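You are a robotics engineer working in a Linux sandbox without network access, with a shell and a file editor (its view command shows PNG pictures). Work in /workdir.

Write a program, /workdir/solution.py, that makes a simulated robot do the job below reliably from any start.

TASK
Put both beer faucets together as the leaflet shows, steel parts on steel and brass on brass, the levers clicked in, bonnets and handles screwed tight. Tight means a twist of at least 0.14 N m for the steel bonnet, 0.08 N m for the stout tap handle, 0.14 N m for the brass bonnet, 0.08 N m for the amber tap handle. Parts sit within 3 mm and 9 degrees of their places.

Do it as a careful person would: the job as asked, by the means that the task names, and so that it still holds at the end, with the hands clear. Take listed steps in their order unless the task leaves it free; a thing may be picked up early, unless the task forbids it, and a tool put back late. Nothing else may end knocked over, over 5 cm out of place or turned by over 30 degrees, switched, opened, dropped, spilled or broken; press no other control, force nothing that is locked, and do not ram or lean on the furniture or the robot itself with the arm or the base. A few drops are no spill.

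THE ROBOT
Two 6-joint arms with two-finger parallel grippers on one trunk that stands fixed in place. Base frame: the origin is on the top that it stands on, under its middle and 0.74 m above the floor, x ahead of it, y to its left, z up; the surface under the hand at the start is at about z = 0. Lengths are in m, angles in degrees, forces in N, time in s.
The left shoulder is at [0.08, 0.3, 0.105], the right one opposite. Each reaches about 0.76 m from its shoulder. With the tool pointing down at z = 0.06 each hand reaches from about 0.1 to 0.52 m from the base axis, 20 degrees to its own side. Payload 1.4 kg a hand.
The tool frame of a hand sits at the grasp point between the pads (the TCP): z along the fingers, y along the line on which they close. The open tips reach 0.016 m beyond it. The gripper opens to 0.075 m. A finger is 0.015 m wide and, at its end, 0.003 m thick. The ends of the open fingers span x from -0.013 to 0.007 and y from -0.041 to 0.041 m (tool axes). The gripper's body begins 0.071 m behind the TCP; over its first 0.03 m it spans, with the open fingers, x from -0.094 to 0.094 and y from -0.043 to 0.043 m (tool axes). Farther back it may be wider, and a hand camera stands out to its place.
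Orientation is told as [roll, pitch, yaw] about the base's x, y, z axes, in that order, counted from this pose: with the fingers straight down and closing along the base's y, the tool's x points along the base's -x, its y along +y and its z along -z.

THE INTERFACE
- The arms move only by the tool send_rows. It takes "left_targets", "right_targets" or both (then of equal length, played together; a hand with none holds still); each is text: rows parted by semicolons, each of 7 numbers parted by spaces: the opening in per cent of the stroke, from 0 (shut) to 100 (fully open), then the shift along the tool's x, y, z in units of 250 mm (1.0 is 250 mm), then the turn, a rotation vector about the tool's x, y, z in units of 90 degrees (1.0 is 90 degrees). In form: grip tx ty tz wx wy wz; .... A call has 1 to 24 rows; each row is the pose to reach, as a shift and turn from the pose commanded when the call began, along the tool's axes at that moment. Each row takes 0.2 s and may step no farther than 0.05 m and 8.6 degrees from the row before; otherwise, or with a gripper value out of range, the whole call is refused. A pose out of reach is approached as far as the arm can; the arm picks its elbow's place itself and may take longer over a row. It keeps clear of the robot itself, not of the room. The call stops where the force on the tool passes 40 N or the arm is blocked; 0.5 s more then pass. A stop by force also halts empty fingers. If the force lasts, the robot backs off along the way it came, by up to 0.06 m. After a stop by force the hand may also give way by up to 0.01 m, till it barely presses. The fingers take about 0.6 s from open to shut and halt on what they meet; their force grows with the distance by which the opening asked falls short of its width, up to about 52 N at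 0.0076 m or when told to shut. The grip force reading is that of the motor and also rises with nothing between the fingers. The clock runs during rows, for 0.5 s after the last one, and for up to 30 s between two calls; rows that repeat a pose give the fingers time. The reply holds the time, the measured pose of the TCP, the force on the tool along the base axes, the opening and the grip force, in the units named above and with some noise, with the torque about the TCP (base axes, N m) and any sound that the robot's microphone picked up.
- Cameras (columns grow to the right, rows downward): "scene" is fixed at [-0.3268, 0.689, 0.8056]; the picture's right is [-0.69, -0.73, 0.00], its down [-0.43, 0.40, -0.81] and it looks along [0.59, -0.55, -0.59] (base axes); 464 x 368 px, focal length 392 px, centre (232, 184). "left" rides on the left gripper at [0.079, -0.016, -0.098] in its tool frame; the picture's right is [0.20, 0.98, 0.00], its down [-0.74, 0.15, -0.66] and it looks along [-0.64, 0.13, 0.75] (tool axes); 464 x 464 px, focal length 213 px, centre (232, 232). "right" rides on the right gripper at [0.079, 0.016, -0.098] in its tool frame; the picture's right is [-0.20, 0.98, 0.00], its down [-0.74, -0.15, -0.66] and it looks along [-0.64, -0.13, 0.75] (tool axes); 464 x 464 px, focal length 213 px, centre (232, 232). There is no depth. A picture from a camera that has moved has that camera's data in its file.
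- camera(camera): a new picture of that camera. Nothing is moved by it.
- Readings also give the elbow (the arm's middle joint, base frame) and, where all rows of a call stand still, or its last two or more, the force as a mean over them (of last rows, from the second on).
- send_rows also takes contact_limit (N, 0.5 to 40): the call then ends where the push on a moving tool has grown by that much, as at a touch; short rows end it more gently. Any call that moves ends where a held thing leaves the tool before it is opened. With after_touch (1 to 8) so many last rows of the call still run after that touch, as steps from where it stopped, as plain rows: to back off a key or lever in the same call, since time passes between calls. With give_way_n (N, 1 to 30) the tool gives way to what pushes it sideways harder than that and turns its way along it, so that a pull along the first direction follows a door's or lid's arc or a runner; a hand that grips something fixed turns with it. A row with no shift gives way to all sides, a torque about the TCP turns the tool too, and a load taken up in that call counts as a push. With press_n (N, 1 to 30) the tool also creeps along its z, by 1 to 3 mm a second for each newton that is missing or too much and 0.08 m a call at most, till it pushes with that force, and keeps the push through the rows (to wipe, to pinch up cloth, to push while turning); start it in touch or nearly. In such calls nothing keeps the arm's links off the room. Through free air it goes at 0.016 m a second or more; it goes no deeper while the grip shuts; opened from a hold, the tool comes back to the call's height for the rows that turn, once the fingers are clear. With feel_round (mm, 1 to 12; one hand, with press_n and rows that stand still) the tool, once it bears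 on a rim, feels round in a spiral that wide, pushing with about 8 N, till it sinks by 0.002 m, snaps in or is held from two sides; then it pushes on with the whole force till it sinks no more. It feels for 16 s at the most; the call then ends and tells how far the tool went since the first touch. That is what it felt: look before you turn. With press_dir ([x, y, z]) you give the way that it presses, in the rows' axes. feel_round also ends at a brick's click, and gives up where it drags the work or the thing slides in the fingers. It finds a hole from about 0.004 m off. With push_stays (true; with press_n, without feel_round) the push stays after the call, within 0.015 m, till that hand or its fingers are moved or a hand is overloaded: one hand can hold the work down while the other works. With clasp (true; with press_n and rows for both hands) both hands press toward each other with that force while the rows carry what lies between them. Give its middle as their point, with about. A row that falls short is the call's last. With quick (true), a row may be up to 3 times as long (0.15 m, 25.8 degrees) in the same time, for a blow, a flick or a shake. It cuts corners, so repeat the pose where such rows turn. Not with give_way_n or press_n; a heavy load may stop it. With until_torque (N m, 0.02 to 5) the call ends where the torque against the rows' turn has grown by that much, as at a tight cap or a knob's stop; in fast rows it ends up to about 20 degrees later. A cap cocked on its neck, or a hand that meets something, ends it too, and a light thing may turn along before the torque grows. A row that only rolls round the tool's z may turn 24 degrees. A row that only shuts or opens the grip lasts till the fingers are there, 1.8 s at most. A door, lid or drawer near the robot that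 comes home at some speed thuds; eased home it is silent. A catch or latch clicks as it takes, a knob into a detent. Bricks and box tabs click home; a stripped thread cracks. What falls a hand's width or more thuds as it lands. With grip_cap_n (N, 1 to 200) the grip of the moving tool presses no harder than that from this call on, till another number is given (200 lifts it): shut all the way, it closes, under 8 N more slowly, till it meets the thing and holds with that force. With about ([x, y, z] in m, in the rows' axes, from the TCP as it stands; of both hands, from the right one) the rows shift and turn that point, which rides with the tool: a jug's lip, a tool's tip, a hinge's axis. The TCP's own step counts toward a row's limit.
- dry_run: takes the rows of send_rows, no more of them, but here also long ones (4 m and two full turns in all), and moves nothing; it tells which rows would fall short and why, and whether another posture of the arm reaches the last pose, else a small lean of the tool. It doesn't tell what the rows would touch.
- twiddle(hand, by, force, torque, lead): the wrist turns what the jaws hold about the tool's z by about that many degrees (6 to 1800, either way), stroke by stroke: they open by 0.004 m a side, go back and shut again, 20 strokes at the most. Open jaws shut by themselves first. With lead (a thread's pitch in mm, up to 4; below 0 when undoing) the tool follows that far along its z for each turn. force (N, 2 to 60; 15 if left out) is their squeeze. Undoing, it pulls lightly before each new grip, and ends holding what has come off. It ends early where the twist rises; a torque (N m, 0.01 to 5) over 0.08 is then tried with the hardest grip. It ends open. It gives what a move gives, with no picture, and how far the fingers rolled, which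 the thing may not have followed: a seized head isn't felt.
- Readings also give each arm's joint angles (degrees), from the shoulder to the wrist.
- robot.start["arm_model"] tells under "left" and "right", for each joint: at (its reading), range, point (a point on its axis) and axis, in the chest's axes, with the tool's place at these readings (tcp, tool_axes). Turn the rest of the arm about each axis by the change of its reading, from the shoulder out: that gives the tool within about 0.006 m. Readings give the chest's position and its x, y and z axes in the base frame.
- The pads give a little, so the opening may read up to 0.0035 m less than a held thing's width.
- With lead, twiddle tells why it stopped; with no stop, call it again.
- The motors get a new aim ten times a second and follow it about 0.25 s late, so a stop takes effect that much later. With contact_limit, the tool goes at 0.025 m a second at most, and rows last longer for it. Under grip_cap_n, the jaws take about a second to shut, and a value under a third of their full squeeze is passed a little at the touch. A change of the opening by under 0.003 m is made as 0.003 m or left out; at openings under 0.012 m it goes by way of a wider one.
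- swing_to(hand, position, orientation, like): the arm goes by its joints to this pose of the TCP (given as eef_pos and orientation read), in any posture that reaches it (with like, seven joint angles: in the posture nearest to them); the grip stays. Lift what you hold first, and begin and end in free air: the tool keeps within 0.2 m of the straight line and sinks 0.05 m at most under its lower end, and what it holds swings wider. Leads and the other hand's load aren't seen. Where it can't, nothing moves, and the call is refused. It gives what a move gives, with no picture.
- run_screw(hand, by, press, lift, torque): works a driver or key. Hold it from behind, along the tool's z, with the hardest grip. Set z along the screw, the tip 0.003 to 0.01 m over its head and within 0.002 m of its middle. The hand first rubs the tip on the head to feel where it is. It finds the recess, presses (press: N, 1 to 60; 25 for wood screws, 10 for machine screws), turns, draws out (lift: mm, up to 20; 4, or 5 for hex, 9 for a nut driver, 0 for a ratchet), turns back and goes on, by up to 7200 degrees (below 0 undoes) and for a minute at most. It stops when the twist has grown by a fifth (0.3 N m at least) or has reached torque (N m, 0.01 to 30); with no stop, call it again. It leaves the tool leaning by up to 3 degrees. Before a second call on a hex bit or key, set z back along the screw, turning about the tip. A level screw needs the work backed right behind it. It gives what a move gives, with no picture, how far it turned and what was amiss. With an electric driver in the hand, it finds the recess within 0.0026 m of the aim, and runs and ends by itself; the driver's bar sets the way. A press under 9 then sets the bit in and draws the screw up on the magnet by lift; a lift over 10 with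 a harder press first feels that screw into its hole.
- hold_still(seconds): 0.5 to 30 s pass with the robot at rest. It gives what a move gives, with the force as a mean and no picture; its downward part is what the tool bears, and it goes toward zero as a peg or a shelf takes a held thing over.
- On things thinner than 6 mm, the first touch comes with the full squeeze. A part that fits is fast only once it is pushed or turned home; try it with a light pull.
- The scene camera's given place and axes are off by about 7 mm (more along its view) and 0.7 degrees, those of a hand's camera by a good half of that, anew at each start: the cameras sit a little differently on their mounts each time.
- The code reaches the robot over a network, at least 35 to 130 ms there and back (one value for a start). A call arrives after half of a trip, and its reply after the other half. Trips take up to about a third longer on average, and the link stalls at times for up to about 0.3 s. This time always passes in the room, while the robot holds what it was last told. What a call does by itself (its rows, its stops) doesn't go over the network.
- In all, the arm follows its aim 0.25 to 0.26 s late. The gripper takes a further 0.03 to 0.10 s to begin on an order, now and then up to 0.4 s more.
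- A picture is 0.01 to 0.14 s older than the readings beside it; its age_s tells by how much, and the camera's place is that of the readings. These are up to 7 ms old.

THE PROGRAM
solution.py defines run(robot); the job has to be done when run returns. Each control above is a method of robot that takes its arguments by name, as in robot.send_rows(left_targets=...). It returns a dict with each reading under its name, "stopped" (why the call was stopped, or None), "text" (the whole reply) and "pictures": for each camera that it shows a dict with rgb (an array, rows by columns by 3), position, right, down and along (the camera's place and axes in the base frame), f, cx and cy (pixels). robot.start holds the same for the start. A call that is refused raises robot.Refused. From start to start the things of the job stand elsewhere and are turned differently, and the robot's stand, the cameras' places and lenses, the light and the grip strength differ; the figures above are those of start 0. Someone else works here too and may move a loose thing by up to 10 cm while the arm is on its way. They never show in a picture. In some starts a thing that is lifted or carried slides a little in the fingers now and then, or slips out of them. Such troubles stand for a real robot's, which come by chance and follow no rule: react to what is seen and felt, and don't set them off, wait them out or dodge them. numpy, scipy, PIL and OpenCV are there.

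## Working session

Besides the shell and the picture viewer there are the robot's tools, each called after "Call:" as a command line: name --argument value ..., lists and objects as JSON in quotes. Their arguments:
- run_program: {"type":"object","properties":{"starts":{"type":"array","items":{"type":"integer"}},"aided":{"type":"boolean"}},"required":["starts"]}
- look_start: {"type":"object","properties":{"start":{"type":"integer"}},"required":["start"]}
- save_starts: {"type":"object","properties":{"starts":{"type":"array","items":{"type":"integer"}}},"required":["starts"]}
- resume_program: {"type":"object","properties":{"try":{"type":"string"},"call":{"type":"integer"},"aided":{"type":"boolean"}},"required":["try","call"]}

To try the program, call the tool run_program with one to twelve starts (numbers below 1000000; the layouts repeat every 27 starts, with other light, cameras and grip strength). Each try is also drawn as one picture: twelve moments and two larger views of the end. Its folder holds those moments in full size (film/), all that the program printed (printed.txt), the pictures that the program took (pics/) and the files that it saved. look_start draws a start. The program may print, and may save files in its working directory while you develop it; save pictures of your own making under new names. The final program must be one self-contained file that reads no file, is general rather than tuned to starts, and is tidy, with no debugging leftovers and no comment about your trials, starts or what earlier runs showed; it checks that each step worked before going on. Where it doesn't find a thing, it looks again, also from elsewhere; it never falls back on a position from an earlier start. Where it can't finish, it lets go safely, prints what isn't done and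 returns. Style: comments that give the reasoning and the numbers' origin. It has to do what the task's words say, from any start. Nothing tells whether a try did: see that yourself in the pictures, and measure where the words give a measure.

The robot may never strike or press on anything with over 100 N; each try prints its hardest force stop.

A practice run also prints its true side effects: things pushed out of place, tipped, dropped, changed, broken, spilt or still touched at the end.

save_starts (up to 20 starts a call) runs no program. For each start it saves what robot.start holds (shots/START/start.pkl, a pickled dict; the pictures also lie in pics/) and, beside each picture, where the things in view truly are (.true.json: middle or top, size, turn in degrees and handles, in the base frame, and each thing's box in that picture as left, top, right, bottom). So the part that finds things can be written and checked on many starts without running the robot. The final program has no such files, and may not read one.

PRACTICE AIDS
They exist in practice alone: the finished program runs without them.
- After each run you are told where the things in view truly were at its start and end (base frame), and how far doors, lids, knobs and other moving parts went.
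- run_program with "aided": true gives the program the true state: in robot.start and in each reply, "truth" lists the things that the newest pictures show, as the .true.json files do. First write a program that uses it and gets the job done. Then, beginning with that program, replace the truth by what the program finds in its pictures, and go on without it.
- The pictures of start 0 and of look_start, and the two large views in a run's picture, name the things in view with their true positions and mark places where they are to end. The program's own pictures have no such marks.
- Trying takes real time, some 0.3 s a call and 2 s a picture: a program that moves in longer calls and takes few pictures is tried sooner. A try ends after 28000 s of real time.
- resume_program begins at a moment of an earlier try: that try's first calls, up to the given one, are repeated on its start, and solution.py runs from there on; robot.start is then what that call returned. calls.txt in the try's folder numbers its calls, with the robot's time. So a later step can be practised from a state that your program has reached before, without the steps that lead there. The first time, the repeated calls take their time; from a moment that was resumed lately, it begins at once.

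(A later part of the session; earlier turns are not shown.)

View /workdir/tmp/m.png

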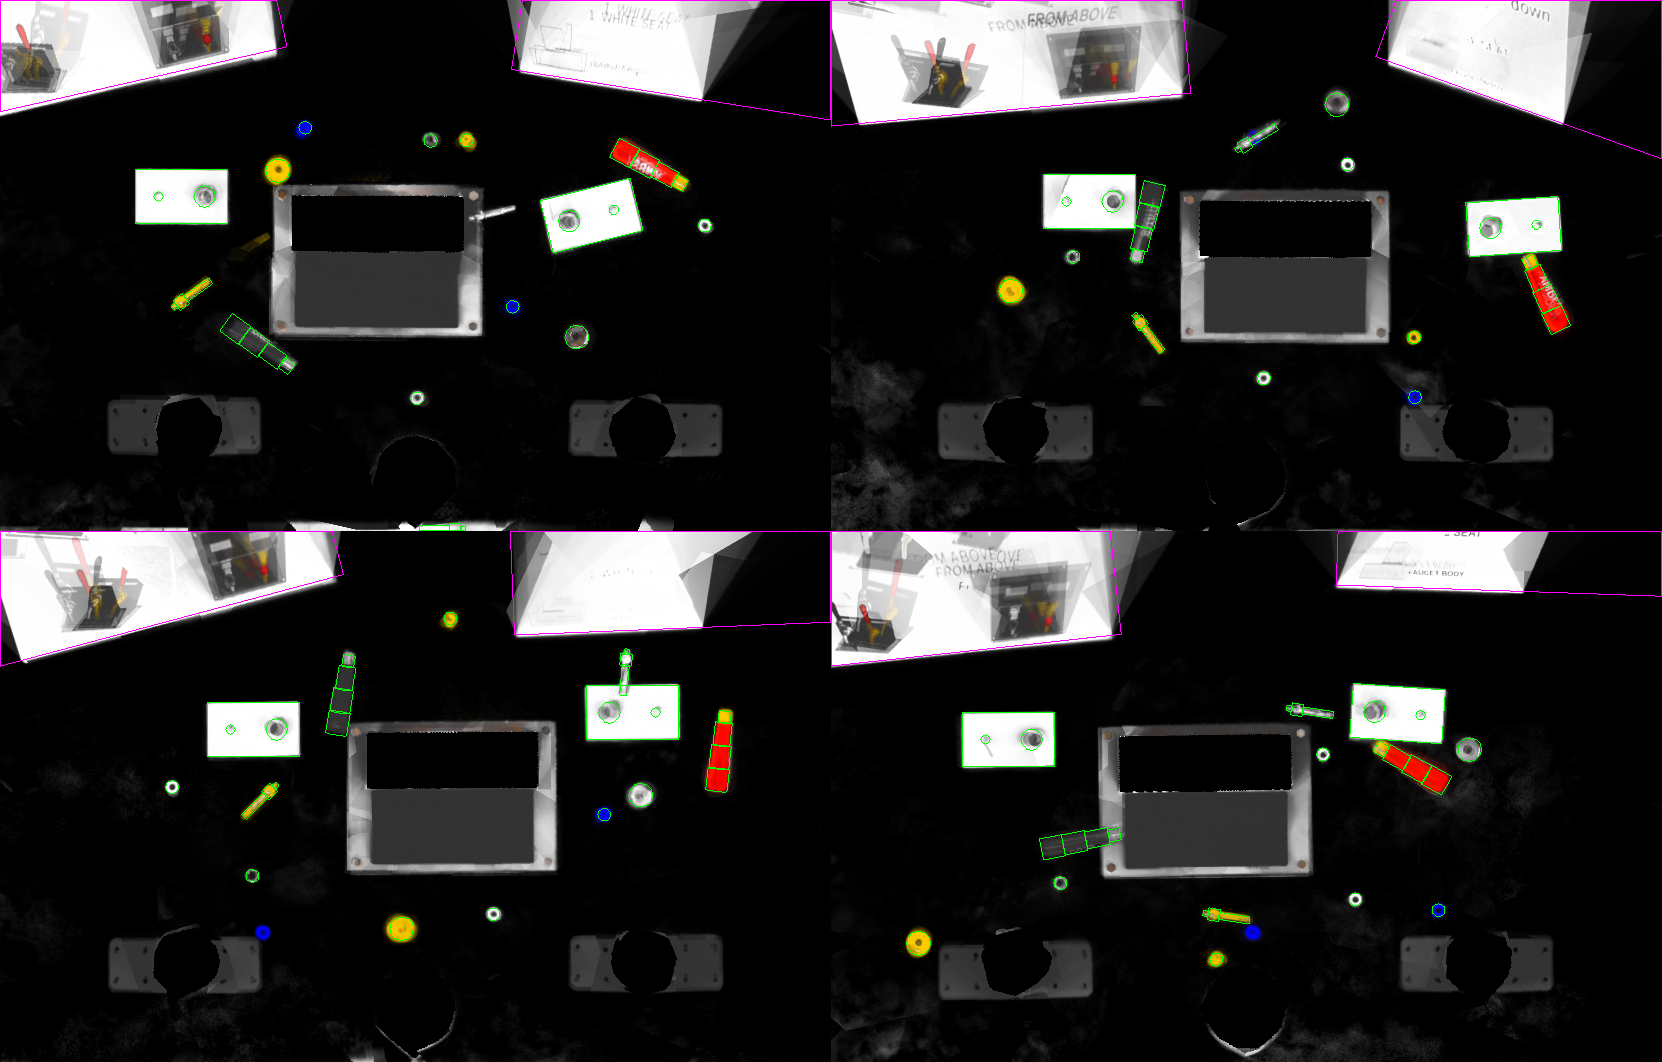

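```bash
cd /workdir && ls -la . src dev ck && wc -l src/* dev/*.py
```

```text
.:
total 100
drwxr-xr-x 10 agent agent  4096 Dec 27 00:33 .
drwxr-xr-x 22 root  root   4096 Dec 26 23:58 ..
drwxr-xr-x  2 agent agent  4096 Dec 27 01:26 ck
drwxr-xr-x  2 agent agent  4096 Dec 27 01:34 dev
drwxr-xr-x  2 agent agent  4096 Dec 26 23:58 pics
drwxr-xr-x 52 agent agent  4096 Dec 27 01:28 runs
drwxr-xr-x 15 agent agent  4096 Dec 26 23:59 shots
-rw-r--r--  1 agent agent 55707 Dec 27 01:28 solution.py
drwxr-xr-x  2 agent agent  4096 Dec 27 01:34 src
drwxr-xr-x  3 agent agent  4096 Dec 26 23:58 start0
drwxr-xr-x  2 agent agent  4096 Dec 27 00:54 tmp

ck:
total 1540688
drwxr-xr-x  2 agent agent     4096 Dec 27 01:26 .
drwxr-xr-x 10 agent agent     4096 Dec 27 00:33 ..
-rw-r--r--  1 agent agent 67218501 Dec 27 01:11 bonnet2_1.pkl
-rw-r--r--  1 agent agent 67218858 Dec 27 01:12 bonnet3_1.pkl
-rw-r--r--  1 agent agent 67218849 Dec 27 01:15 bonnet4_1.pkl
-rw-r--r--  1 agent agent 67218591 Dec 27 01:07 bonnet_1.pkl
-rw-r--r--  1 agent agent 67215785 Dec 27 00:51 cal_0.pkl
-rw-r--r--  1 agent agent 67215836 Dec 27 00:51 cal_1.pkl
-rw-r--r--  1 agent agent 67216930 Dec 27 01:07 cup_1.pkl
-rw-r--r--  1 agent agent 67217828 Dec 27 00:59 hover_0.pkl
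-rw-r--r--  1 agent agent 67217722 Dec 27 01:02 hover_1.pkl
-rw-r--r--  1 agent agent 67217702 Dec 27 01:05 lever_1.pkl
-rw-r--r--  1 agent agent 67217713 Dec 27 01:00 seat_0.pkl
-rw-r--r--  1 agent agent 67217503 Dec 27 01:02 seat_1.pkl
-rw-r--r--  1 agent agent 60353771 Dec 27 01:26 sur_0.pkl
-rw-r--r--  1 agent agent 59276199 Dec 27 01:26 sur_1.pkl
-rw-r--r--  1 agent agent 61431151 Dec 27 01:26 sur_10.pkl
-rw-r--r--  1 agent agent 61430940 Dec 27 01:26 sur_11.pkl
-rw-r--r--  1 agent agent 56044576 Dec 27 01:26 sur_12.pkl
-rw-r--r--  1 agent agent 57122203 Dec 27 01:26 sur_13.pkl
-rw-r--r--  1 agent agent 61430363 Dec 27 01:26 sur_2.pkl
-rw-r--r--  1 agent agent 56044409 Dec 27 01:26 sur_3.pkl
-rw-r--r--  1 agent agent 61430912 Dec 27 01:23 sur_5.pkl
-rw-r--r--  1 agent agent 58199088 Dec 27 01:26 sur_6.pkl
-rw-r--r--  1 agent agent 54967652 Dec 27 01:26 sur_8.pkl
-rw-r--r--  1 agent agent 56044714 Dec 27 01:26 sur_9.pkl
-rw-r--r--  1 agent agent 67216547 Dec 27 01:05 top_1.pkl

dev:
total 188
drwxr-xr-x  2 agent agent 4096 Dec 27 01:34 .
drwxr-xr-x 10 agent agent 4096 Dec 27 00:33 ..
-rw-r--r--  1 agent agent  437 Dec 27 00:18 an1.py
-rw-r--r--  1 agent agent  949 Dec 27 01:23 an2.py
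-rw-r--r--  1 agent agent  948 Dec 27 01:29 an3.py
-rw-r--r--  1 agent agent 1509 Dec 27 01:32 an4.py
-rw-r--r--  1 agent agent 1171 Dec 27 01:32 an5.py
-rw-r--r--  1 agent agent 1813 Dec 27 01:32 an6.py
-rw-r--r--  1 agent agent 3215 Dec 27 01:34 an7.py
-rw-r--r--  1 agent agent 4206 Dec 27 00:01 base0.py
-rw-r--r--  1 agent agent 1461 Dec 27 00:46 dry.py
-rw-r--r--  1 agent agent 2864 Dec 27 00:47 dry2.py
-rw-r--r--  1 agent agent 2873 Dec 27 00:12 errfit.py
-rw-r--r--  1 agent agent 1501 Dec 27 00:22 g1.py
-rw-r--r--  1 agent agent 2674 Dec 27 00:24 gfit.py
-rw-r--r--  1 agent agent 2110 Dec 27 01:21 h.py
-rw-r--r--  1 agent agent 3295 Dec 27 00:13 kba.py
-rw-r--r--  1 agent agent 3996 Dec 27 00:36 kba2.py
-rw-r--r--  1 agent agent 1720 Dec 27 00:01 kin.py
-rw-r--r--  1 agent agent  463 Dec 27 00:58 kp.py
-rw-r--r--  1 agent agent  517 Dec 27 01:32 lib.py
-rwxr-xr-x  1 agent agent   66 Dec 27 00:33 mk.sh
-rwxr-xr-x  1 agent agent  874 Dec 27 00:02 mont.py
-rw-r--r--  1 agent agent 1019 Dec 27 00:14 ortho.py
-rw-r--r--  1 agent agent 1341 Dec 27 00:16 plot.py
-rw-r--r--  1 agent agent 1077 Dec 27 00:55 reach.py
-rw-r--r--  1 agent agent 9497 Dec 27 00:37 sba.py
-rw-r--r--  1 agent agent 5372 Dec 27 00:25 sfit.py
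-rw-r--r--  1 agent agent 3942 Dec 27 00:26 sfit2.py
-rw-r--r--  1 agent agent 4558 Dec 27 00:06 sfm.py
-rw-r--r--  1 agent agent 1434 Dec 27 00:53 shp.py
-rw-r--r--  1 agent agent 4349 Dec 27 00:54 shp2.py
-rw-r--r--  1 agent agent  325 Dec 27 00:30 t1.py
-rw-r--r--  1 agent agent 1684 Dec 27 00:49 t2.py
-rw-r--r--  1 agent agent  770 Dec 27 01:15 t3.py
-rw-r--r--  1 agent agent  853 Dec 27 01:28 t4.py
-rw-r--r--  1 agent agent 2021 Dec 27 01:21 t_cal.py
-rw-r--r--  1 agent agent 3586 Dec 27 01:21 t_sur.py
-rw-r--r--  1 agent agent 2708 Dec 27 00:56 x0.py
-rw-r--r--  1 agent agent 7033 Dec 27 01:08 x1.py

src:
total 88
drwxr-xr-x  2 agent agent  4096 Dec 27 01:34 .
drwxr-xr-x 10 agent agent  4096 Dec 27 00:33 ..
-rw-r--r--  1 agent agent  5723 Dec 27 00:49 a_kin.py
-rw-r--r--  1 agent agent  8889 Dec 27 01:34 b_edges.py
-rw-r--r--  1 agent agent 10372 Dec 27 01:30 c_models.py
-rw-r--r--  1 agent agent  5336 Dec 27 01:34 c_shapes.py
-rw-r--r--  1 agent agent 15764 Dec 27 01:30 d_arm.py
-rw-r--r--  1 agent agent  7295 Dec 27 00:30 e_calib.py
-rw-r--r--  1 agent agent 14127 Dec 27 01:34 f_find.py
   151 src/a_kin.py
   184 src/b_edges.py
   207 src/c_models.py
    97 src/c_shapes.py
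   309 src/d_arm.py
   158 src/e_calib.py
   273 src/f_find.py
     6 dev/an1.py
    17 dev/an2.py
    15 dev/an3.py
    22 dev/an4.py
    17 dev/an5.py
    22 dev/an6.py
    44 dev/an7.py
    83 dev/base0.py
    29 dev/dry.py
    37 dev/dry2.py
    41 dev/errfit.py
    22 dev/g1.py
    46 dev/gfit.py
    42 dev/h.py
    42 dev/kba.py
    58 dev/kba2.py
    38 dev/kin.py
     9 dev/kp.py
    11 dev/lib.py
    21 dev/mont.py
    15 dev/ortho.py
    19 dev/plot.py
    21 dev/reach.py
   130 dev/sba.py
    75 dev/sfit.py
    51 dev/sfit2.py
    70 dev/sfm.py
    23 dev/shp.py
    55 dev/shp2.py
     4 dev/t1.py
    29 dev/t2.py
    12 dev/t3.py
    16 dev/t4.py
    38 dev/t_cal.py
    60 dev/t_sur.py
    45 dev/x0.py
    92 dev/x1.py
  2756 total
```

```bash
cd /workdir && cat src/a_kin.py src/b_edges.py src/c_models.py src/c_shapes.py
```

```text
import copy
import re

import cv2
import numpy as np
from scipy.optimize import least_squares
from scipy.spatial.transform import Rotation

MM, DEG = 1e-3, np.pi / 180
UP = np.array([0.0, 0.0, 1.0])


# ======================================================================================
# Geometry
# ======================================================================================

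def unit(v):
    return v / np.linalg.norm(v, axis=-1, keepdims=True)


def turn(axis, angle):
    """Rotation matrices about the x (0), y (1) or z (2) axis; angle may be an array."""
    cos, sin = np.cos(angle), np.sin(angle)
    i, j = (axis + 1) % 3, (axis + 2) % 3
    m = np.zeros(np.shape(angle) + (3, 3))
    m[..., axis, axis] = 1
    m[..., i, i] = m[..., j, j] = cos
    m[..., j, i], m[..., i, j] = sin, -sin
    return m


def from_rotvec(v):
    return Rotation.from_rotvec(v).as_matrix()


def to_rotvec(m):
    return Rotation.from_matrix(m).as_rotvec()


def heading(angle):
    """Level unit vectors at these angles from the base's x."""
    return np.stack([np.cos(angle), np.sin(angle), np.zeros(np.shape(angle))], -1)


def azimuth(v):
    return np.arctan2(v[..., 1], v[..., 0])


def wrap(angle):
    return (angle + np.pi) % (2 * np.pi) - np.pi


def level_distance(a, b):
    return np.linalg.norm((np.asarray(a) - b)[..., :2], axis=-1)


FINGERS_DOWN = np.diag([-1.0, 1.0, -1.0])


def tool_axes(facing, lean, bank=0.0):
    """Tool axes with the fingers leaning from straight down toward the azimuth `facing`.

    The hand camera trails behind; the jaws close along a level line unless banked.
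    """
    return turn(2, facing) @ turn(0, bank) @ turn(1, -np.asarray(lean)) @ FINGERS_DOWN


# ======================================================================================
# Arm kinematics. Lengths and ranges are those of robot.start["arm_model"]; `side` is +1
# for the left arm and -1 for its mirror image, the right one.
# ======================================================================================

UPPER_ARM, FOREARM, ELBOW_BEND, WRIST = 0.264, 0.2522, 13.76 * DEG, 0.074
TCP_FROM_WRIST = np.array([0.044, 0.0, 0.1662])
JOINT_MIN = np.array([-148, -88, 2, -88, 2, -118]) * DEG
JOINT_MAX = np.array([173, 118, 175, 88, 178, 118]) * DEG


def arm_foot(side):
    return np.array([0.06, 0.3 * side, 0.105])


def chain(side, q):
    """Joint places (shoulder, elbow, wrist pitch, wrist yaw), TCP and tool axes for q."""
    yaw = turn(2, -side * q[..., 0])
    shoulder = arm_foot(side) + 0.02 * yaw[..., 0]
    elbow = shoulder + UPPER_ARM * (yaw @ turn(1, q[..., 1]))[..., 2]
    pitch = elbow + FOREARM * (yaw @ turn(1, q[..., 1] + q[..., 2] - ELBOW_BEND))[..., 2]
    link = yaw @ turn(1, q[..., 1] + q[..., 2] + q[..., 3])
    wrist = pitch + WRIST * link[..., 2]
    axes = link @ turn(0, -side * (q[..., 4] - np.pi / 2)) @ turn(2, -side * q[..., 5])
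    return (shoulder, elbow, pitch, wrist), wrist + axes @ TCP_FROM_WRIST, axes


def forward(side, q):
    return chain(side, np.asarray(q))[1:]


def inverse(side, tcp, axes):
    """Joint angles for tool poses (elbow up); NaN where the arm is too short."""
    wrist = tcp - axes @ TCP_FROM_WRIST - arm_foot(side)
    yaw = azimuth(wrist)
    local = turn(2, -yaw) @ axes
    sway = np.arcsin(np.clip(-local[..., 1, 2], -1, 1))
    pitch = np.arctan2(local[..., 0, 2], local[..., 2, 2]) % (2 * np.pi)
    rest = turn(0, -sway) @ turn(1, -pitch) @ local
    roll = np.arctan2(rest[..., 1, 0], rest[..., 0, 0])
    out = np.hypot(wrist[..., 0], wrist[..., 1]) - 0.02 - WRIST * np.sin(pitch)
    up = wrist[..., 2] - WRIST * np.cos(pitch)
    cos = (out**2 + up**2 - UPPER_ARM**2 - FOREARM**2) / (2 * UPPER_ARM * FOREARM)
    bend = np.arccos(np.where(abs(cos) <= 1, cos, np.nan))
    shoulder = np.arctan2(out, up) - np.arctan2(FOREARM * np.sin(bend),
                                                UPPER_ARM + FOREARM * np.cos(bend))
    elbow = bend + ELBOW_BEND
    return np.stack([-side * yaw, shoulder, elbow, pitch - shoulder - elbow,
                     np.pi / 2 - side * sway, -side * roll], -1)


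def joint_room(q):
    """How far the nearest joint is from its end; negative where q can't be reached."""
    return np.nan_to_num(np.minimum(q - JOINT_MIN, JOINT_MAX - q).min(-1), nan=-1.0)


# The links give under their own weight beyond the motors' encoders. Link masses (kg) are
# rough; the give per N m of each joint is scaled to them by camera measurement.
LINK_MASS = (1.4, 1.0, 0.45, 0.9)
JOINT_GIVE = np.array([0.0, 0.045, 0.11, 0.48, 1.0, 0.0]) * DEG


def sag(side, q):
    """Angles by which gravity turns the links beyond their motors."""
    joints, _, axes = chain(side, q)
    yaw = turn(2, -side * q[..., 0])
    sway_axis = -side * (yaw @ turn(1, q[..., 1] + q[..., 2] + q[..., 3]))[..., 0]
    masses = [(a + b) / 2 for a, b in zip(joints, joints[1:])] + [joints[3] + 0.06 * axes[..., 2]]
    torque = np.zeros(q.shape)
    for j, axis in enumerate([yaw[..., 1]] * 3 + [sway_axis]):
        moment = sum(kg * (at - joints[j]) for kg, at in zip(LINK_MASS[j:], masses[j:]))
        torque[..., j + 1] = 9.81 * (moment[..., 0] * axis[..., 1] - moment[..., 1] * axis[..., 0])
    return JOINT_GIVE * torque


def camera_mount(side, error=np.zeros(6)):
    """A hand camera's place and axes (right, down, along) in the tool frame.

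    `error` is its shift and turn from the nominal mount that the interface states.
    """
    along = unit(np.array([-0.643, 0.1332 * side, 0.7541]))
    right = unit(np.array([along[1], -along[0], 0.0]))
    axes = np.stack([right, np.cross(along, right), along], 1)
    return np.array([0.0786, -0.0163 * side, -0.098]) + error[:3], from_rotvec(error[3:]) @ axes


# ======================================================================================
# Pictures and edge fitting
# ======================================================================================

class View:
    """A picture, with the place and axes (right, down, along) of its camera."""

    def __init__(self, picture):
        self.rgb = np.asarray(picture["rgb"], np.float32)
        self.f = picture["f"]
        # cx and cy count from the picture's corner, array indices from a pixel's middle.
        self.centre = np.array([picture["cx"], picture["cy"]]) - 0.5
        self.place = np.array(picture["position"], float)
        told = np.stack([picture["right"], picture["down"], picture["along"]], 1)
        self.axes = Rotation.from_matrix(told).as_matrix()
        self.blocked = np.zeros(self.rgb.shape[:2], np.uint8)

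    def showing(self, image):
        """The same view with another picture in it."""
        other = copy.copy(self)
        other.rgb = image
        return other

    def pixels(self, points, pose=None):
        place, axes = pose or (self.place, self.axes)
        local = (points - place) @ axes
        return self.centre + self.f * local[..., :2] / np.maximum(local[..., 2:], 1e-4)

    def rays(self, pixels):
        flat = (np.asarray(pixels, float) - self.centre) / self.f
        return unit(np.concatenate([flat, np.ones(flat.shape[:-1] + (1,))], -1) @ self.axes.T)

    def on_level(self, pixels, z):
        rays = self.rays(pixels)
        return self.place + rays * (z - self.place[2]) / np.minimum(rays[..., 2:], -1e-3)

    def silhouette(self, bodies):
        """A mask of the pixels covered by convex bodies, each given by its corners."""
        mask = np.zeros(self.rgb.shape[:2], np.uint8)
        for points in bodies:
            depth = (points - self.place) @ self.axes[:, 2] - 0.01
            front, back = depth > 0, depth <= 0
            if front.any():
                share = (depth[front, None] / (depth[front, None] - depth[back]))[..., None]
                cut = points[front, None] + share * (points[back] - points[front, None])
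                pixels = self.pixels(np.r_[points[front], cut.reshape(-1, 3)])
                cv2.fillConvexPoly(mask, cv2.convexHull((4 * pixels).astype(np.int32)), 1, shift=2)
        return mask

    def shows(self, pixels, border=3):
        """Whether these pixels lie in the picture and off the camera's own gripper."""
        size = np.array(self.rgb.shape[1::-1])
        inside = ((pixels >= border) & (pixels <= size - 1 - border)).all(-1)
        index = np.clip(np.nan_to_num(pixels), 0, size - 1).round().astype(int)
        return inside & (self.blocked[index[..., 1], index[..., 0]] == 0)


def sample(image, pixels):
    """Interpolated values of an image at an array of pixels."""
    flat = np.clip(pixels.reshape(-1, 2), -9, 9999).astype(np.float32)
    width = 4096  # cv2.remap takes only maps with sides under 32767
    grid = np.resize(flat, (len(flat) // width + 1, min(width, len(flat)), 2))
    values = cv2.remap(image, grid, None, cv2.INTER_LINEAR, borderMode=cv2.BORDER_REPLICATE)
    return values.reshape((-1,) + image.shape[2:])[:len(flat)].reshape(
        pixels.shape[:-1] + image.shape[2:])


GLARE = 0.34  # px by which blur shifts an edge to its darker side, as the pictures' gamma has it


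def find_edges(image, pixels, normals, reach, polarity):
    """Offset (px) and height of the best colour step along each normal within `reach`.

    Polarity +1 asks for a step to brighter along the normal, -1 to darker, 0 for either.
    """
    steps = np.arange(-reach - 1.25, reach + 1.3, 0.5)
    tangents = normals[:, ::-1] * [1, -1]
    line = pixels[:, None] + steps[:, None] * normals[:, None]
    profile = sum(sample(image, line + k * tangents[:, None]) for k in (-1, 0, 1)) / 3
    rise = np.atleast_3d(profile[:, 3:] - profile[:, :-3])
    offsets = (steps[3:] + steps[:-3]) / 2
    height = np.linalg.norm(rise, axis=-1)
    height *= polarity[:, None] * rise.sum(-1) >= 0
    peak = (height[:, 1:-1] >= height[:, :-2]) & (height[:, 1:-1] >= height[:, 2:])
    # A step of 60 levels is a sure edge: beyond that only nearness counts.
    merit = peak * np.tanh(height[:, 1:-1] / 60) * np.exp(-(offsets[1:-1] / reach)**2)
    best = merit.argmax(1)
    rows = np.arange(len(pixels))
    low, top, high = (height[rows, best + k] for k in range(3))
    between = np.clip(0.5 * (low - high) / np.minimum(low - 2 * top + high, -1e-6), -0.5, 0.5)
    offset = offsets[best + 1] + 0.5 * between
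    if image.ndim == 3:
        offset += GLARE * rise[rows, best + 1].sum(-1) / np.maximum(np.sqrt(3) * top, 1e-6)
    return offset, top * peak[rows, best]


class Edges:
    """Points on a model's edges, with the edges' directions and the way out of the body."""

    def __init__(self, points, tangents, outward, polarity=0):
        self.points = np.asarray(points, float)
        self.tangents = np.broadcast_to(tangents, self.points.shape)
        self.outward = np.broadcast_to(outward, self.points.shape)
        self.polarity = np.broadcast_to(polarity, len(self.points))

    def __getitem__(self, keep):
        return Edges(self.points[keep], self.tangents[keep], self.outward[keep],
                     self.polarity[keep])

    @staticmethod
    def join(parts):
        return Edges(*(np.concatenate([getattr(part, name) for part in parts])
                       for name in ("points", "tangents", "outward", "polarity")))

    @staticmethod
    def line(a, b, outward, polarity=0, spacing=4 * MM):
        a, b = np.asarray(a, float), np.asarray(b, float)
        count = max(1, round(np.linalg.norm(b - a) / spacing))
        share = (np.arange(count)[:, None] + 0.5) / count
        return Edges(a + share * (b - a), unit(b - a), outward, polarity)

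    def moved(self, place, axes):
        return Edges(self.points @ axes.T + place, self.tangents @ axes.T,
                     self.outward @ axes.T, self.polarity)

    def in_picture(self, view, pose=None):
        """Pixels of the points, and the edges' outward normals in the picture."""
        pixels = view.pixels(self.points, pose)
        along = unit(view.pixels(self.points + 1e-4 * self.tangents, pose) - pixels + 1e-12)
        normals = along[:, ::-1] * [1, -1]
        out = view.pixels(self.points + 1e-4 * self.outward, pose) - pixels
        return pixels, normals * np.where((normals * out).sum(1) < 0, -1, 1)[:, None]


class Fit:
    """Result of fit_edges: parameters, what the pictures tell of them, and how well it fits."""

    def __init__(self, x, information, share, count):
        self.x, self.information, self.share, self.count = x, information, share, count


EDGE_NOISE = 0.6  # px; twice the scatter of single points, as neighbours err alike
EDGE_FLOOR = 14.0  # colour levels; steps below that drown in the cameras' grain


def fit_edges(model, spread, reaches, start=None):
    """Fits parameters so that a model's edges lie on those in one or more pictures.

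    model(x) gives a list of (view, camera pose or None, Edges, function of x that gives the
    pixels of those same edge points). Parameters have zero mean and the given spread.
    """
    spread = np.asarray(spread, float)
    x = np.zeros(len(spread)) if start is None else np.array(start, float)
    information, share, count = np.zeros((len(x), len(x))), 0.0, 0
    for reach in reaches:
        slopes, gaps, heights = [], [], []
        for view, pose, edges, pixels_at in model(x):
            pixels, normals = edges.in_picture(view, pose)
            seen = view.shows(pixels)
            if seen.sum() < 3:
                continue
            pixels, normals = pixels[seen], normals[seen]
            gap, height = find_edges(view.rgb, pixels, normals, reach, edges.polarity[seen])
            height *= view.shows(pixels + gap[:, None] * normals)
            slopes.append(np.stack([((pixels_at(x + 1e-6 * e)[seen] - pixels) * normals).sum(1)
                                    for e in np.eye(len(x))], 1) / 1e-6)
            gaps.append(gap)
            heights.append(height)
        if not gaps:
            break
        slope, gap, height = np.concatenate(slopes), np.concatenate(gaps), np.concatenate(heights)
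        trust = np.clip(height / EDGE_FLOOR - 0.5, 0, 1) / EDGE_NOISE**2
        step = np.zeros(len(x))
        for scale in np.geomspace(reach, max(0.7, reach / 5), 5):
            weight = trust / (1 + ((gap - slope @ step) / scale)**2)**2
            information = slope.T @ (slope * weight[:, None])
            step = np.linalg.solve(information + np.diag(spread**-2),
                                   slope.T @ (weight * gap) - x * spread**-2)
        x = x + step
        good = (abs(gap - slope @ step) < 0.8) & (height > EDGE_FLOOR)
        share, count = good.mean(), good.sum()
    return Fit(x, information, share, count)


def corners(low, high):
    return np.array([[x, y, z] for x in (low[0], high[0]) for y in (low[1], high[1])
                     for z in (low[2], high[2])])


def ray_hits_box(eye, points, low, high):
    """Whether the box lies between the eye and each point."""
    way = points - eye
    way = np.where(abs(way) < 1e-9, 1e-9, way)
    a, b = (np.asarray(low) - eye) / way, (np.asarray(high) - eye) / way
< truncated lines 348-354 >
...ol frame, triangulated from pictures at several openings.
# ======================================================================================

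FINGER_BACK = [((5.67, 3.25, 12.08), (5.64, 6.89, -8.13), (0, 1, 0), 8),
               ((5.82, 8.43, -14.56), (5.91, 22.1, -47.37), (0, 1, 0), 14),
               ((5.57, 0.6, 14.7), (5.57, 1.8, 14.7), (0, 0, 1), 1)]
FINGER_PAD = [((-9.0, -0.2, 10.57), (-34.54, 1.15, -17.33), (-1, -1, 0), 12),
              ((3.5, 0.15, 15.05), (-6.5, 0.06, 14.44), (0, -1, 1), 3)]
FINGER_PIECES = [
    np.array([(x, y, z) for x, z, thick in [(6, 15, 3), (-7, 15, 3), (6, -11, 7.5), (-29, -11, 7.5)]
              for y in (-0.3, thick)]) * MM,
    np.array([(x, y, z) for x, z, thick in [(6, -11, 7.5), (-29, -11, 7.5), (7, -54, 26),
                                            (8, -70, 26), (-60, -33, 10), (-94, -50, 14),
                                            (-94, -70, 26)] for y in (0.5, thick)]) * MM]
GRIPPER_BODY = corners((-0.094, -0.052, -0.16), (0.004, 0.052, -0.066))


def on_finger(points, finger, opening):
    return np.asarray(points) * [1, finger, 1] + [0, finger * opening / 2, 0]


def finger_edges(opening):
    """The outlines of open fingers, dark against whatever lies behind them."""
    parts = []
    for finger in (-1, 1):
        for a, b, outward, count in FINGER_BACK + FINGER_PAD:
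            a, b = on_finger(np.array([a, b]) * MM, finger, opening)
            parts.append(Edges.line(a, b, np.array(outward) * [1, finger, 1], 1,
                                    np.linalg.norm(b - a) / count))
    return Edges.join(parts)


def gripper_mask(view, mount, opening, margin=3):
    mask = np.zeros(view.rgb.shape[:2], np.uint8)
    pieces = [on_finger(piece, finger, opening) for piece in FINGER_PIECES for finger in (-1, 1)]
    for piece in pieces + [GRIPPER_BODY]:
        outline = cv2.convexHull((16 * view.pixels(piece, mount)).astype(np.int32))
        cv2.fillConvexPoly(mask, outline, 1, shift=4)
    return cv2.dilate(mask, cv2.getStructuringElement(cv2.MORPH_ELLIPSE, (2 * margin + 1,) * 2))


# ======================================================================================
# The faucet stand, in its own frame: origin under the middle of its plate, x from the
# spouts to the back, y toward the steel faucet. Measured from calibrated pictures.
# ======================================================================================

PLATE = np.array([(-97.2, -134.5, 0.0), (97.2, 134.5, 4.0)]) * MM
PLATE_NEAR_EDGE = 3.2 * MM  # its sides mirror the mat, so a near edge shows at this height
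TRAY, TRAY_ROUND = np.array([(-87.8, -105.1, 4.2), (8.3, 105.1, 14.5)]) * MM, 2.3 * MM
TOWER, TOWER_ROUND = np.array([(12.9, -109.5, 4.2), (81.7, 109.5, 122.1)]) * MM, 4.9 * MM
LABEL_MIDDLE, LABEL_HALF = np.array([47.3, 60.0, 122.8]) * MM, np.array([10.0, 32.0]) * MM
NECK_RIM = np.array([-42.5, 60.0, 130.9]) * MM
FAUCET_BOXES = np.array([[(-84, -14, 78), (15, 14, 110)], [(-88, -9, 45), (-68, 9, 90)],
                         [(-4, -19, 74), (15, 19, 114)]]) * MM


def box_outline(eye, box, rounding, skip):
    """The outline of a dark box with rounded edges. `skip` names edges by their way out."""
    low, high = box[0] + rounding, box[1] - rounding
    parts = []
    for along in np.eye(3)[high - low > 0.03]:
        for signs in ((-1, -1), (-1, 1), (1, -1), (1, 1)):
            out = np.insert(signs, along.argmax(), 0)
            corner = np.where(out > 0, high, low)
            to_eye = (eye - corner) * (1 - along)
            across = unit(np.cross(along, to_eye))
            normal = np.sign(across @ out) * across + rounding * to_eye / (to_eye @ to_eye)
            if (normal * out + along).min() > 0.05 and not skip(out):
                start = corner + rounding * normal
                parts.append(Edges.line(start + 6 * MM * along,
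                                        start + (high - low - 6 * MM) * along, normal, 1, 7 * MM))
    return parts


def stand_edges(eye):
    """The edges of the stand that show clearly from a point in its frame."""
    # Where tray and tower meet, dark lies on dark and the edge is unsure.
    parts = box_outline(eye, TRAY, TRAY_ROUND, lambda out: out[0] > 0)
    parts += box_outline(eye, TOWER, TOWER_ROUND, lambda out: out[2] < 0)
    for across, along in (np.eye(3)[:2], np.eye(3)[1::-1]):
        for out in (-across, across):
            middle = out * PLATE[1]
            middle[2] = PLATE_NEAR_EDGE if (eye - middle) @ out > 0 else PLATE[1, 2]
            reach = along * (PLATE[1] - 8 * MM)
            parts.append(Edges.line(middle - reach, middle + reach, out, 0, 7 * MM))
            for side in (-1, 1) if eye[2] > 0.15 else ():
                middle = LABEL_MIDDLE * [1, side, 1] + out * (LABEL_HALF @ across[:2])
                reach = along * (LABEL_HALF @ along[:2] - 2 * MM)
                parts.append(Edges.line(middle - reach, middle + reach, out, -1))
    edges = Edges.join(parts)
    hidden = ray_hits_box(eye, edges.points, TOWER[0] + 4 * MM, TOWER[1] - 4 * MM)
    neck = np.array([(-57, -15, 100), (-27, 15, 133)]) * MM
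    for side in (-1, 1):
        for low, high in [*FAUCET_BOXES, neck] + np.array([0, side * NECK_RIM[1], 0]):
            hidden |= ray_hits_box(eye, edges.points, low, high)
    return edges[~hidden]


# ======================================================================================
# Obstacles
# ======================================================================================

class Solid:
    """A box (3 half sizes) or a cylinder about its z (radius, half length), maybe padded."""

    def __init__(self, middle, half, axes=np.eye(3), pad=0.0):
        self.middle, self.half = np.asarray(middle, float), np.asarray(half, float)
        self.axes, self.pad = axes, pad

    @staticmethod
    def box(low, high):
        return Solid((np.asarray(low) + high) / 2, (np.asarray(high) - low) / 2)

    @staticmethod
    def rod(a, b, radius):
        a, b = np.asarray(a, float), np.asarray(b, float)
        return Solid((a + b) / 2, (radius, np.linalg.norm(b - a) / 2), axes_about(b - a))

    def moved(self, place, axes):
        return Solid(axes @ self.middle + place, self.half, axes @ self.axes, self.pad)

    def hull(self, margin=0.0):
        half = self.half + self.pad + margin
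        if len(half) == 3:
            return corners(-half, half) @ self.axes.T + self.middle
        rim = half[0] * heading(np.arange(0, 360, 30) * DEG)
        return np.r_[rim - half[1] * UP, rim + half[1] * UP] @ self.axes.T + self.middle

    def distance(self, points):
        local = abs((points - self.middle) @ self.axes)
        if len(self.half) == 2:
            local = np.stack([np.hypot(local[..., 0], local[..., 1]), local[..., 2]], -1)
        beyond = local - self.half
        return (np.sqrt((np.maximum(beyond, 0)**2).sum(-1)) + np.minimum(beyond.max(-1), 0)
                - self.pad)


def axes_about(direction):
    """Some right-handed axes whose z is the given direction."""
    z = unit(np.asarray(direction, float))
    x = unit(np.cross(UP if abs(z[2]) < 0.9 else [0.0, 1.0, 0.0], z))
    return np.stack([x, np.cross(z, x), z], 1)


def stand_solids():
    solids = [Solid.box(*PLATE), Solid.box(*TRAY), Solid.box(*TOWER)]
    for side in (-1, 1):
        solids += [Solid.box(*box) for box in FAUCET_BOXES + [0, side * NECK_RIM[1], 0]]
        rim = NECK_RIM * [1, side, 1]
        solids.append(Solid.rod(rim - 0.03 * UP, rim, 12 * MM))
    return solids


# The mast between the arms: its foot, its leaning pole and the room under its head.
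MAST = [Solid.rod((0, 0, 0), (0, 0, 0.05), 0.051), Solid.rod((0, 0, 0), (0, 0, 0.09), 0.043),
        Solid.rod((0, 0, 0.07), (-0.2, 0, 0.55), 0.033), Solid.rod((0, 0, 0.07), (-0.1, 0, 0.65), 0.033)]


def foot_solids(middle):
    """An arm's plate, its base motor and the room that its shoulder sweeps."""
    return [Solid(middle, (0.037, 0.101, 0.003)), Solid.rod(middle, middle + 0.07 * UP, 0.039),
            Solid.rod(middle + 0.06 * UP, middle + 0.14 * UP, 0.06)]


def hand_balls(side, opening):
    """Balls (x, y, z, radius in the tool frame) that cover the gripper and its camera."""
    finger = [(x, 1.5, 13.3, 1.7) for x in (4.3, 0.8, -2.7, -6)]
    finger += [(x, 2, 8, 2.2) for x in (3.8, -4, -10.5)] + [(x, 2.5, 1, 3) for x in (3, -6, -16)]
    finger += [(x, 3.5, -9, 4) for x in (2, -11, -24)] + [(x, 6, -22, 6.5) for x in (0, -18, -38)]
    finger += [(x, 9, -37, 10) for x in (-3, -28, -55)]
    finger += [(x, 13, -57, 14) for x in (-6, -32, -58, -82)]
    finger = np.array(finger) * MM
    balls = [np.c_[on_finger(finger[:, :3], sign, opening), finger[:, 3]] for sign in (-1, 1)]
    body = [(x, y, -84, 20) for x in (-10, -44, -78) for y in (-34, 0, 34)]
    body += [(-44, 0, z, 36) for z in (-115, -145)]
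    body += [(87, -18 * side, -107, 24), (55, -12 * side, -128, 15), (20, -6 * side, -146, 15)]
    return np.concatenate(balls + [np.array(body) * MM])


def link_balls(side, q):
    """Places and radii of balls that cover the upper arm, the forearm and the wrist."""
    (shoulder, elbow, pitch, wrist), _, _ = chain(side, q)
    yaw = turn(2, -side * q[..., 0])
    forearm = (yaw @ turn(1, q[..., 1] + q[..., 2]))[..., 2]
    motor_side = -(yaw @ turn(1, q[..., 1] + q[..., 2] + q[..., 3]))[..., 0]
    places = [shoulder + share * (elbow - shoulder) for share in (0.3, 0.5, 0.7, 1.0)]
    places += [pitch - back * forearm for back in (0.21, 0.15, 0.1, 0.05, 0.0)]
    places += [wrist, wrist + 0.057 * motor_side]
    return np.stack(places, -2), np.array([45, 45, 45, 60, 58, 42, 42, 42, 48, 50, 43]) * MM


# ======================================================================================
# The parts are all turned on a lathe. A shape is its profile: (height, radius) corners in
# mm from the end that goes down, measured from close pictures.
# ======================================================================================

class Shape:
    def __init__(self, profile, creases=()):
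        self.profile = np.array(profile, float) * MM
        self.creases = np.array(creases, float).reshape(-1, 2) * MM  # circles on the top face
        self.length, self.radius = self.profile.max(0)

    def radius_at(self, height):
        return np.interp(height, *self.profile.T)

    def covers(self, points, margin=0.0):
        """Whether points in the shape's frame lie inside it."""
        return ((np.hypot(points[..., 0], points[..., 1]) < self.radius_at(points[..., 2]) + margin)
                & (points[..., 2] > -margin) & (points[..., 2] < self.length + margin))

    def edges(self, eye, spacing):
        """The outline, and the creases in view, seen from a point in the shape's frame."""
        off_axis, toward = np.hypot(eye[0], eye[1]) + 1e-9, azimuth(eye)
        heights, radii = self.profile.T
        slopes = np.diff(radii) / np.diff(heights)
        # Each band between two corners faces the eye within this angle to either side.
        facing = np.arccos(np.clip((radii[1:] + slopes * (eye[2] - heights[1:])) / off_axis, -1, 1))
        facing = np.r_[np.pi * (eye[2] < 0), facing, np.pi * (eye[2] > self.length)]
        parts = []

        def arc(height, radius, low, high):
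            count = round((high - low) * radius / spacing)
            angles = low + (high - low) * (np.arange(count) + 0.5) / max(count, 1)
            out = heading(toward + np.r_[angles, -angles])
            parts.append(Edges(radius * out + height * UP, np.cross(UP, out), out))

        for k, (height, radius) in enumerate(self.profile):
            if k in (0, len(slopes)) or slopes[k] < slopes[k - 1]:
                arc(height, radius, *sorted(facing[k:k + 2]))
            if k < len(slopes) and 0 < facing[k + 1] < np.pi:
                for out in heading(toward + np.array([-1, 1]) * facing[k + 1]):
                    a, b = radii[k:k + 2, None] * out + heights[k:k + 2, None] * UP
                    if np.linalg.norm(b - a) > spacing / 2:
                        parts.append(Edges.line(a, b, out, 0, spacing))
        edges = Edges.join(parts)
        # Where the profile narrows again, the part hides some of its own outline.
        way = unit(eye - edges.points)[:, None] * np.arange(2, 30, 2)[:, None] * MM
        parts = [edges[~self.covers(edges.points[:, None] + way, -0.2 * MM).any(1)]]
        for height, radius in self.creases if eye[2] > self.length else ():
            arc(height, radius, 0, np.pi)
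        return Edges.join(parts)

    def horizon(self, eye, up, spacing):
        """The outline that a mirroring part shows: its lower sides only mirror the mat."""
        if up[2] > 0.9:
            out = heading(np.linspace(0, 2 * np.pi, round(2 * np.pi * self.radius / spacing))[1:])
            return Edges((self.radius - 0.4 * MM) * out + (self.length - 0.4 * MM) * UP,
                         np.cross(UP, out), out)
        heights = np.linspace(0, self.length, round(self.length / spacing) + 2)
        radii = self.radius_at(heights)
        around = heading(azimuth(up) + np.linspace(-np.pi, np.pi, 49))
        points = radii[:, None, None] * around + heights[:, None, None] * UP
        normals = unit(around - np.gradient(radii, heights)[:, None, None] * UP)
        to_eye = unit(eye - points)
        facing = (normals * to_eye).sum(-1)
        rise = 2 * facing * (normals @ up) - to_eye @ up  # of the mirrored ray
        rows, columns = np.nonzero((rise[:, 1:] * rise[:, :-1] < 0) & (facing[:, 1:] > 0.15))
        share = rise[rows, columns] / (rise[rows, columns] - rise[rows, columns + 1])
        step = points[rows, columns + 1] - points[rows, columns]
        meridian = np.cross(normals[rows, columns], unit(step))
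        parts = [Edges(points[rows, columns] + share[:, None] * step, meridian,
                       unit(step) * np.sign(rise[rows, columns])[:, None])]
        for end, out in ((0, -UP), (-1, UP)):
            lit = (rise[end] > 0.3) & (facing[end] > 0.15) & (np.arange(49) % 3 == 0)
            parts.append(Edges(points[end, lit], np.cross(UP, around[lit]), out))
        return Edges.join(parts)


def ring(height, radius, chamfer, creases):
    return Shape([(0, radius - chamfer), (chamfer, radius), (height - chamfer, radius),
                  (height, radius - chamfer)], creases)


def ball(middle, radius, first, last):
    return [(middle - radius * np.cos(angle), radius * np.sin(angle))
            for angle in np.linspace(first, last, 8) * DEG]


SEAT = ring(9.0, 8.3, 0.8, [(7.3, 4.4)])
CUP = ring(11.0, 8.3, 0.8, [(9.5, 5.1)])
COLLAR = ring(14.0, 8.5, 0.8, [(13.0, 5.1)])
BONNET = ring(17.0, 15.5, 1.2, [(17.0, 5.8)])
LEVER = Shape([(0, 2.85), (6.8, 3.4), *ball(13.8, 7.75, 38, 132), (20.1, 4.6), (47.5, 4.6),
               (48, 4.35), (60.2, 4.35), (60.8, 3.7)])
HANDLE = Shape([(0, 7.8), (15, 7.8), (15.5, 8.75), (55, 11.65), (75, 13.05), (88, 13.85),
                (94, 13.95), (98, 12.9), (101.5, 10.3), (104, 5.5)])
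```

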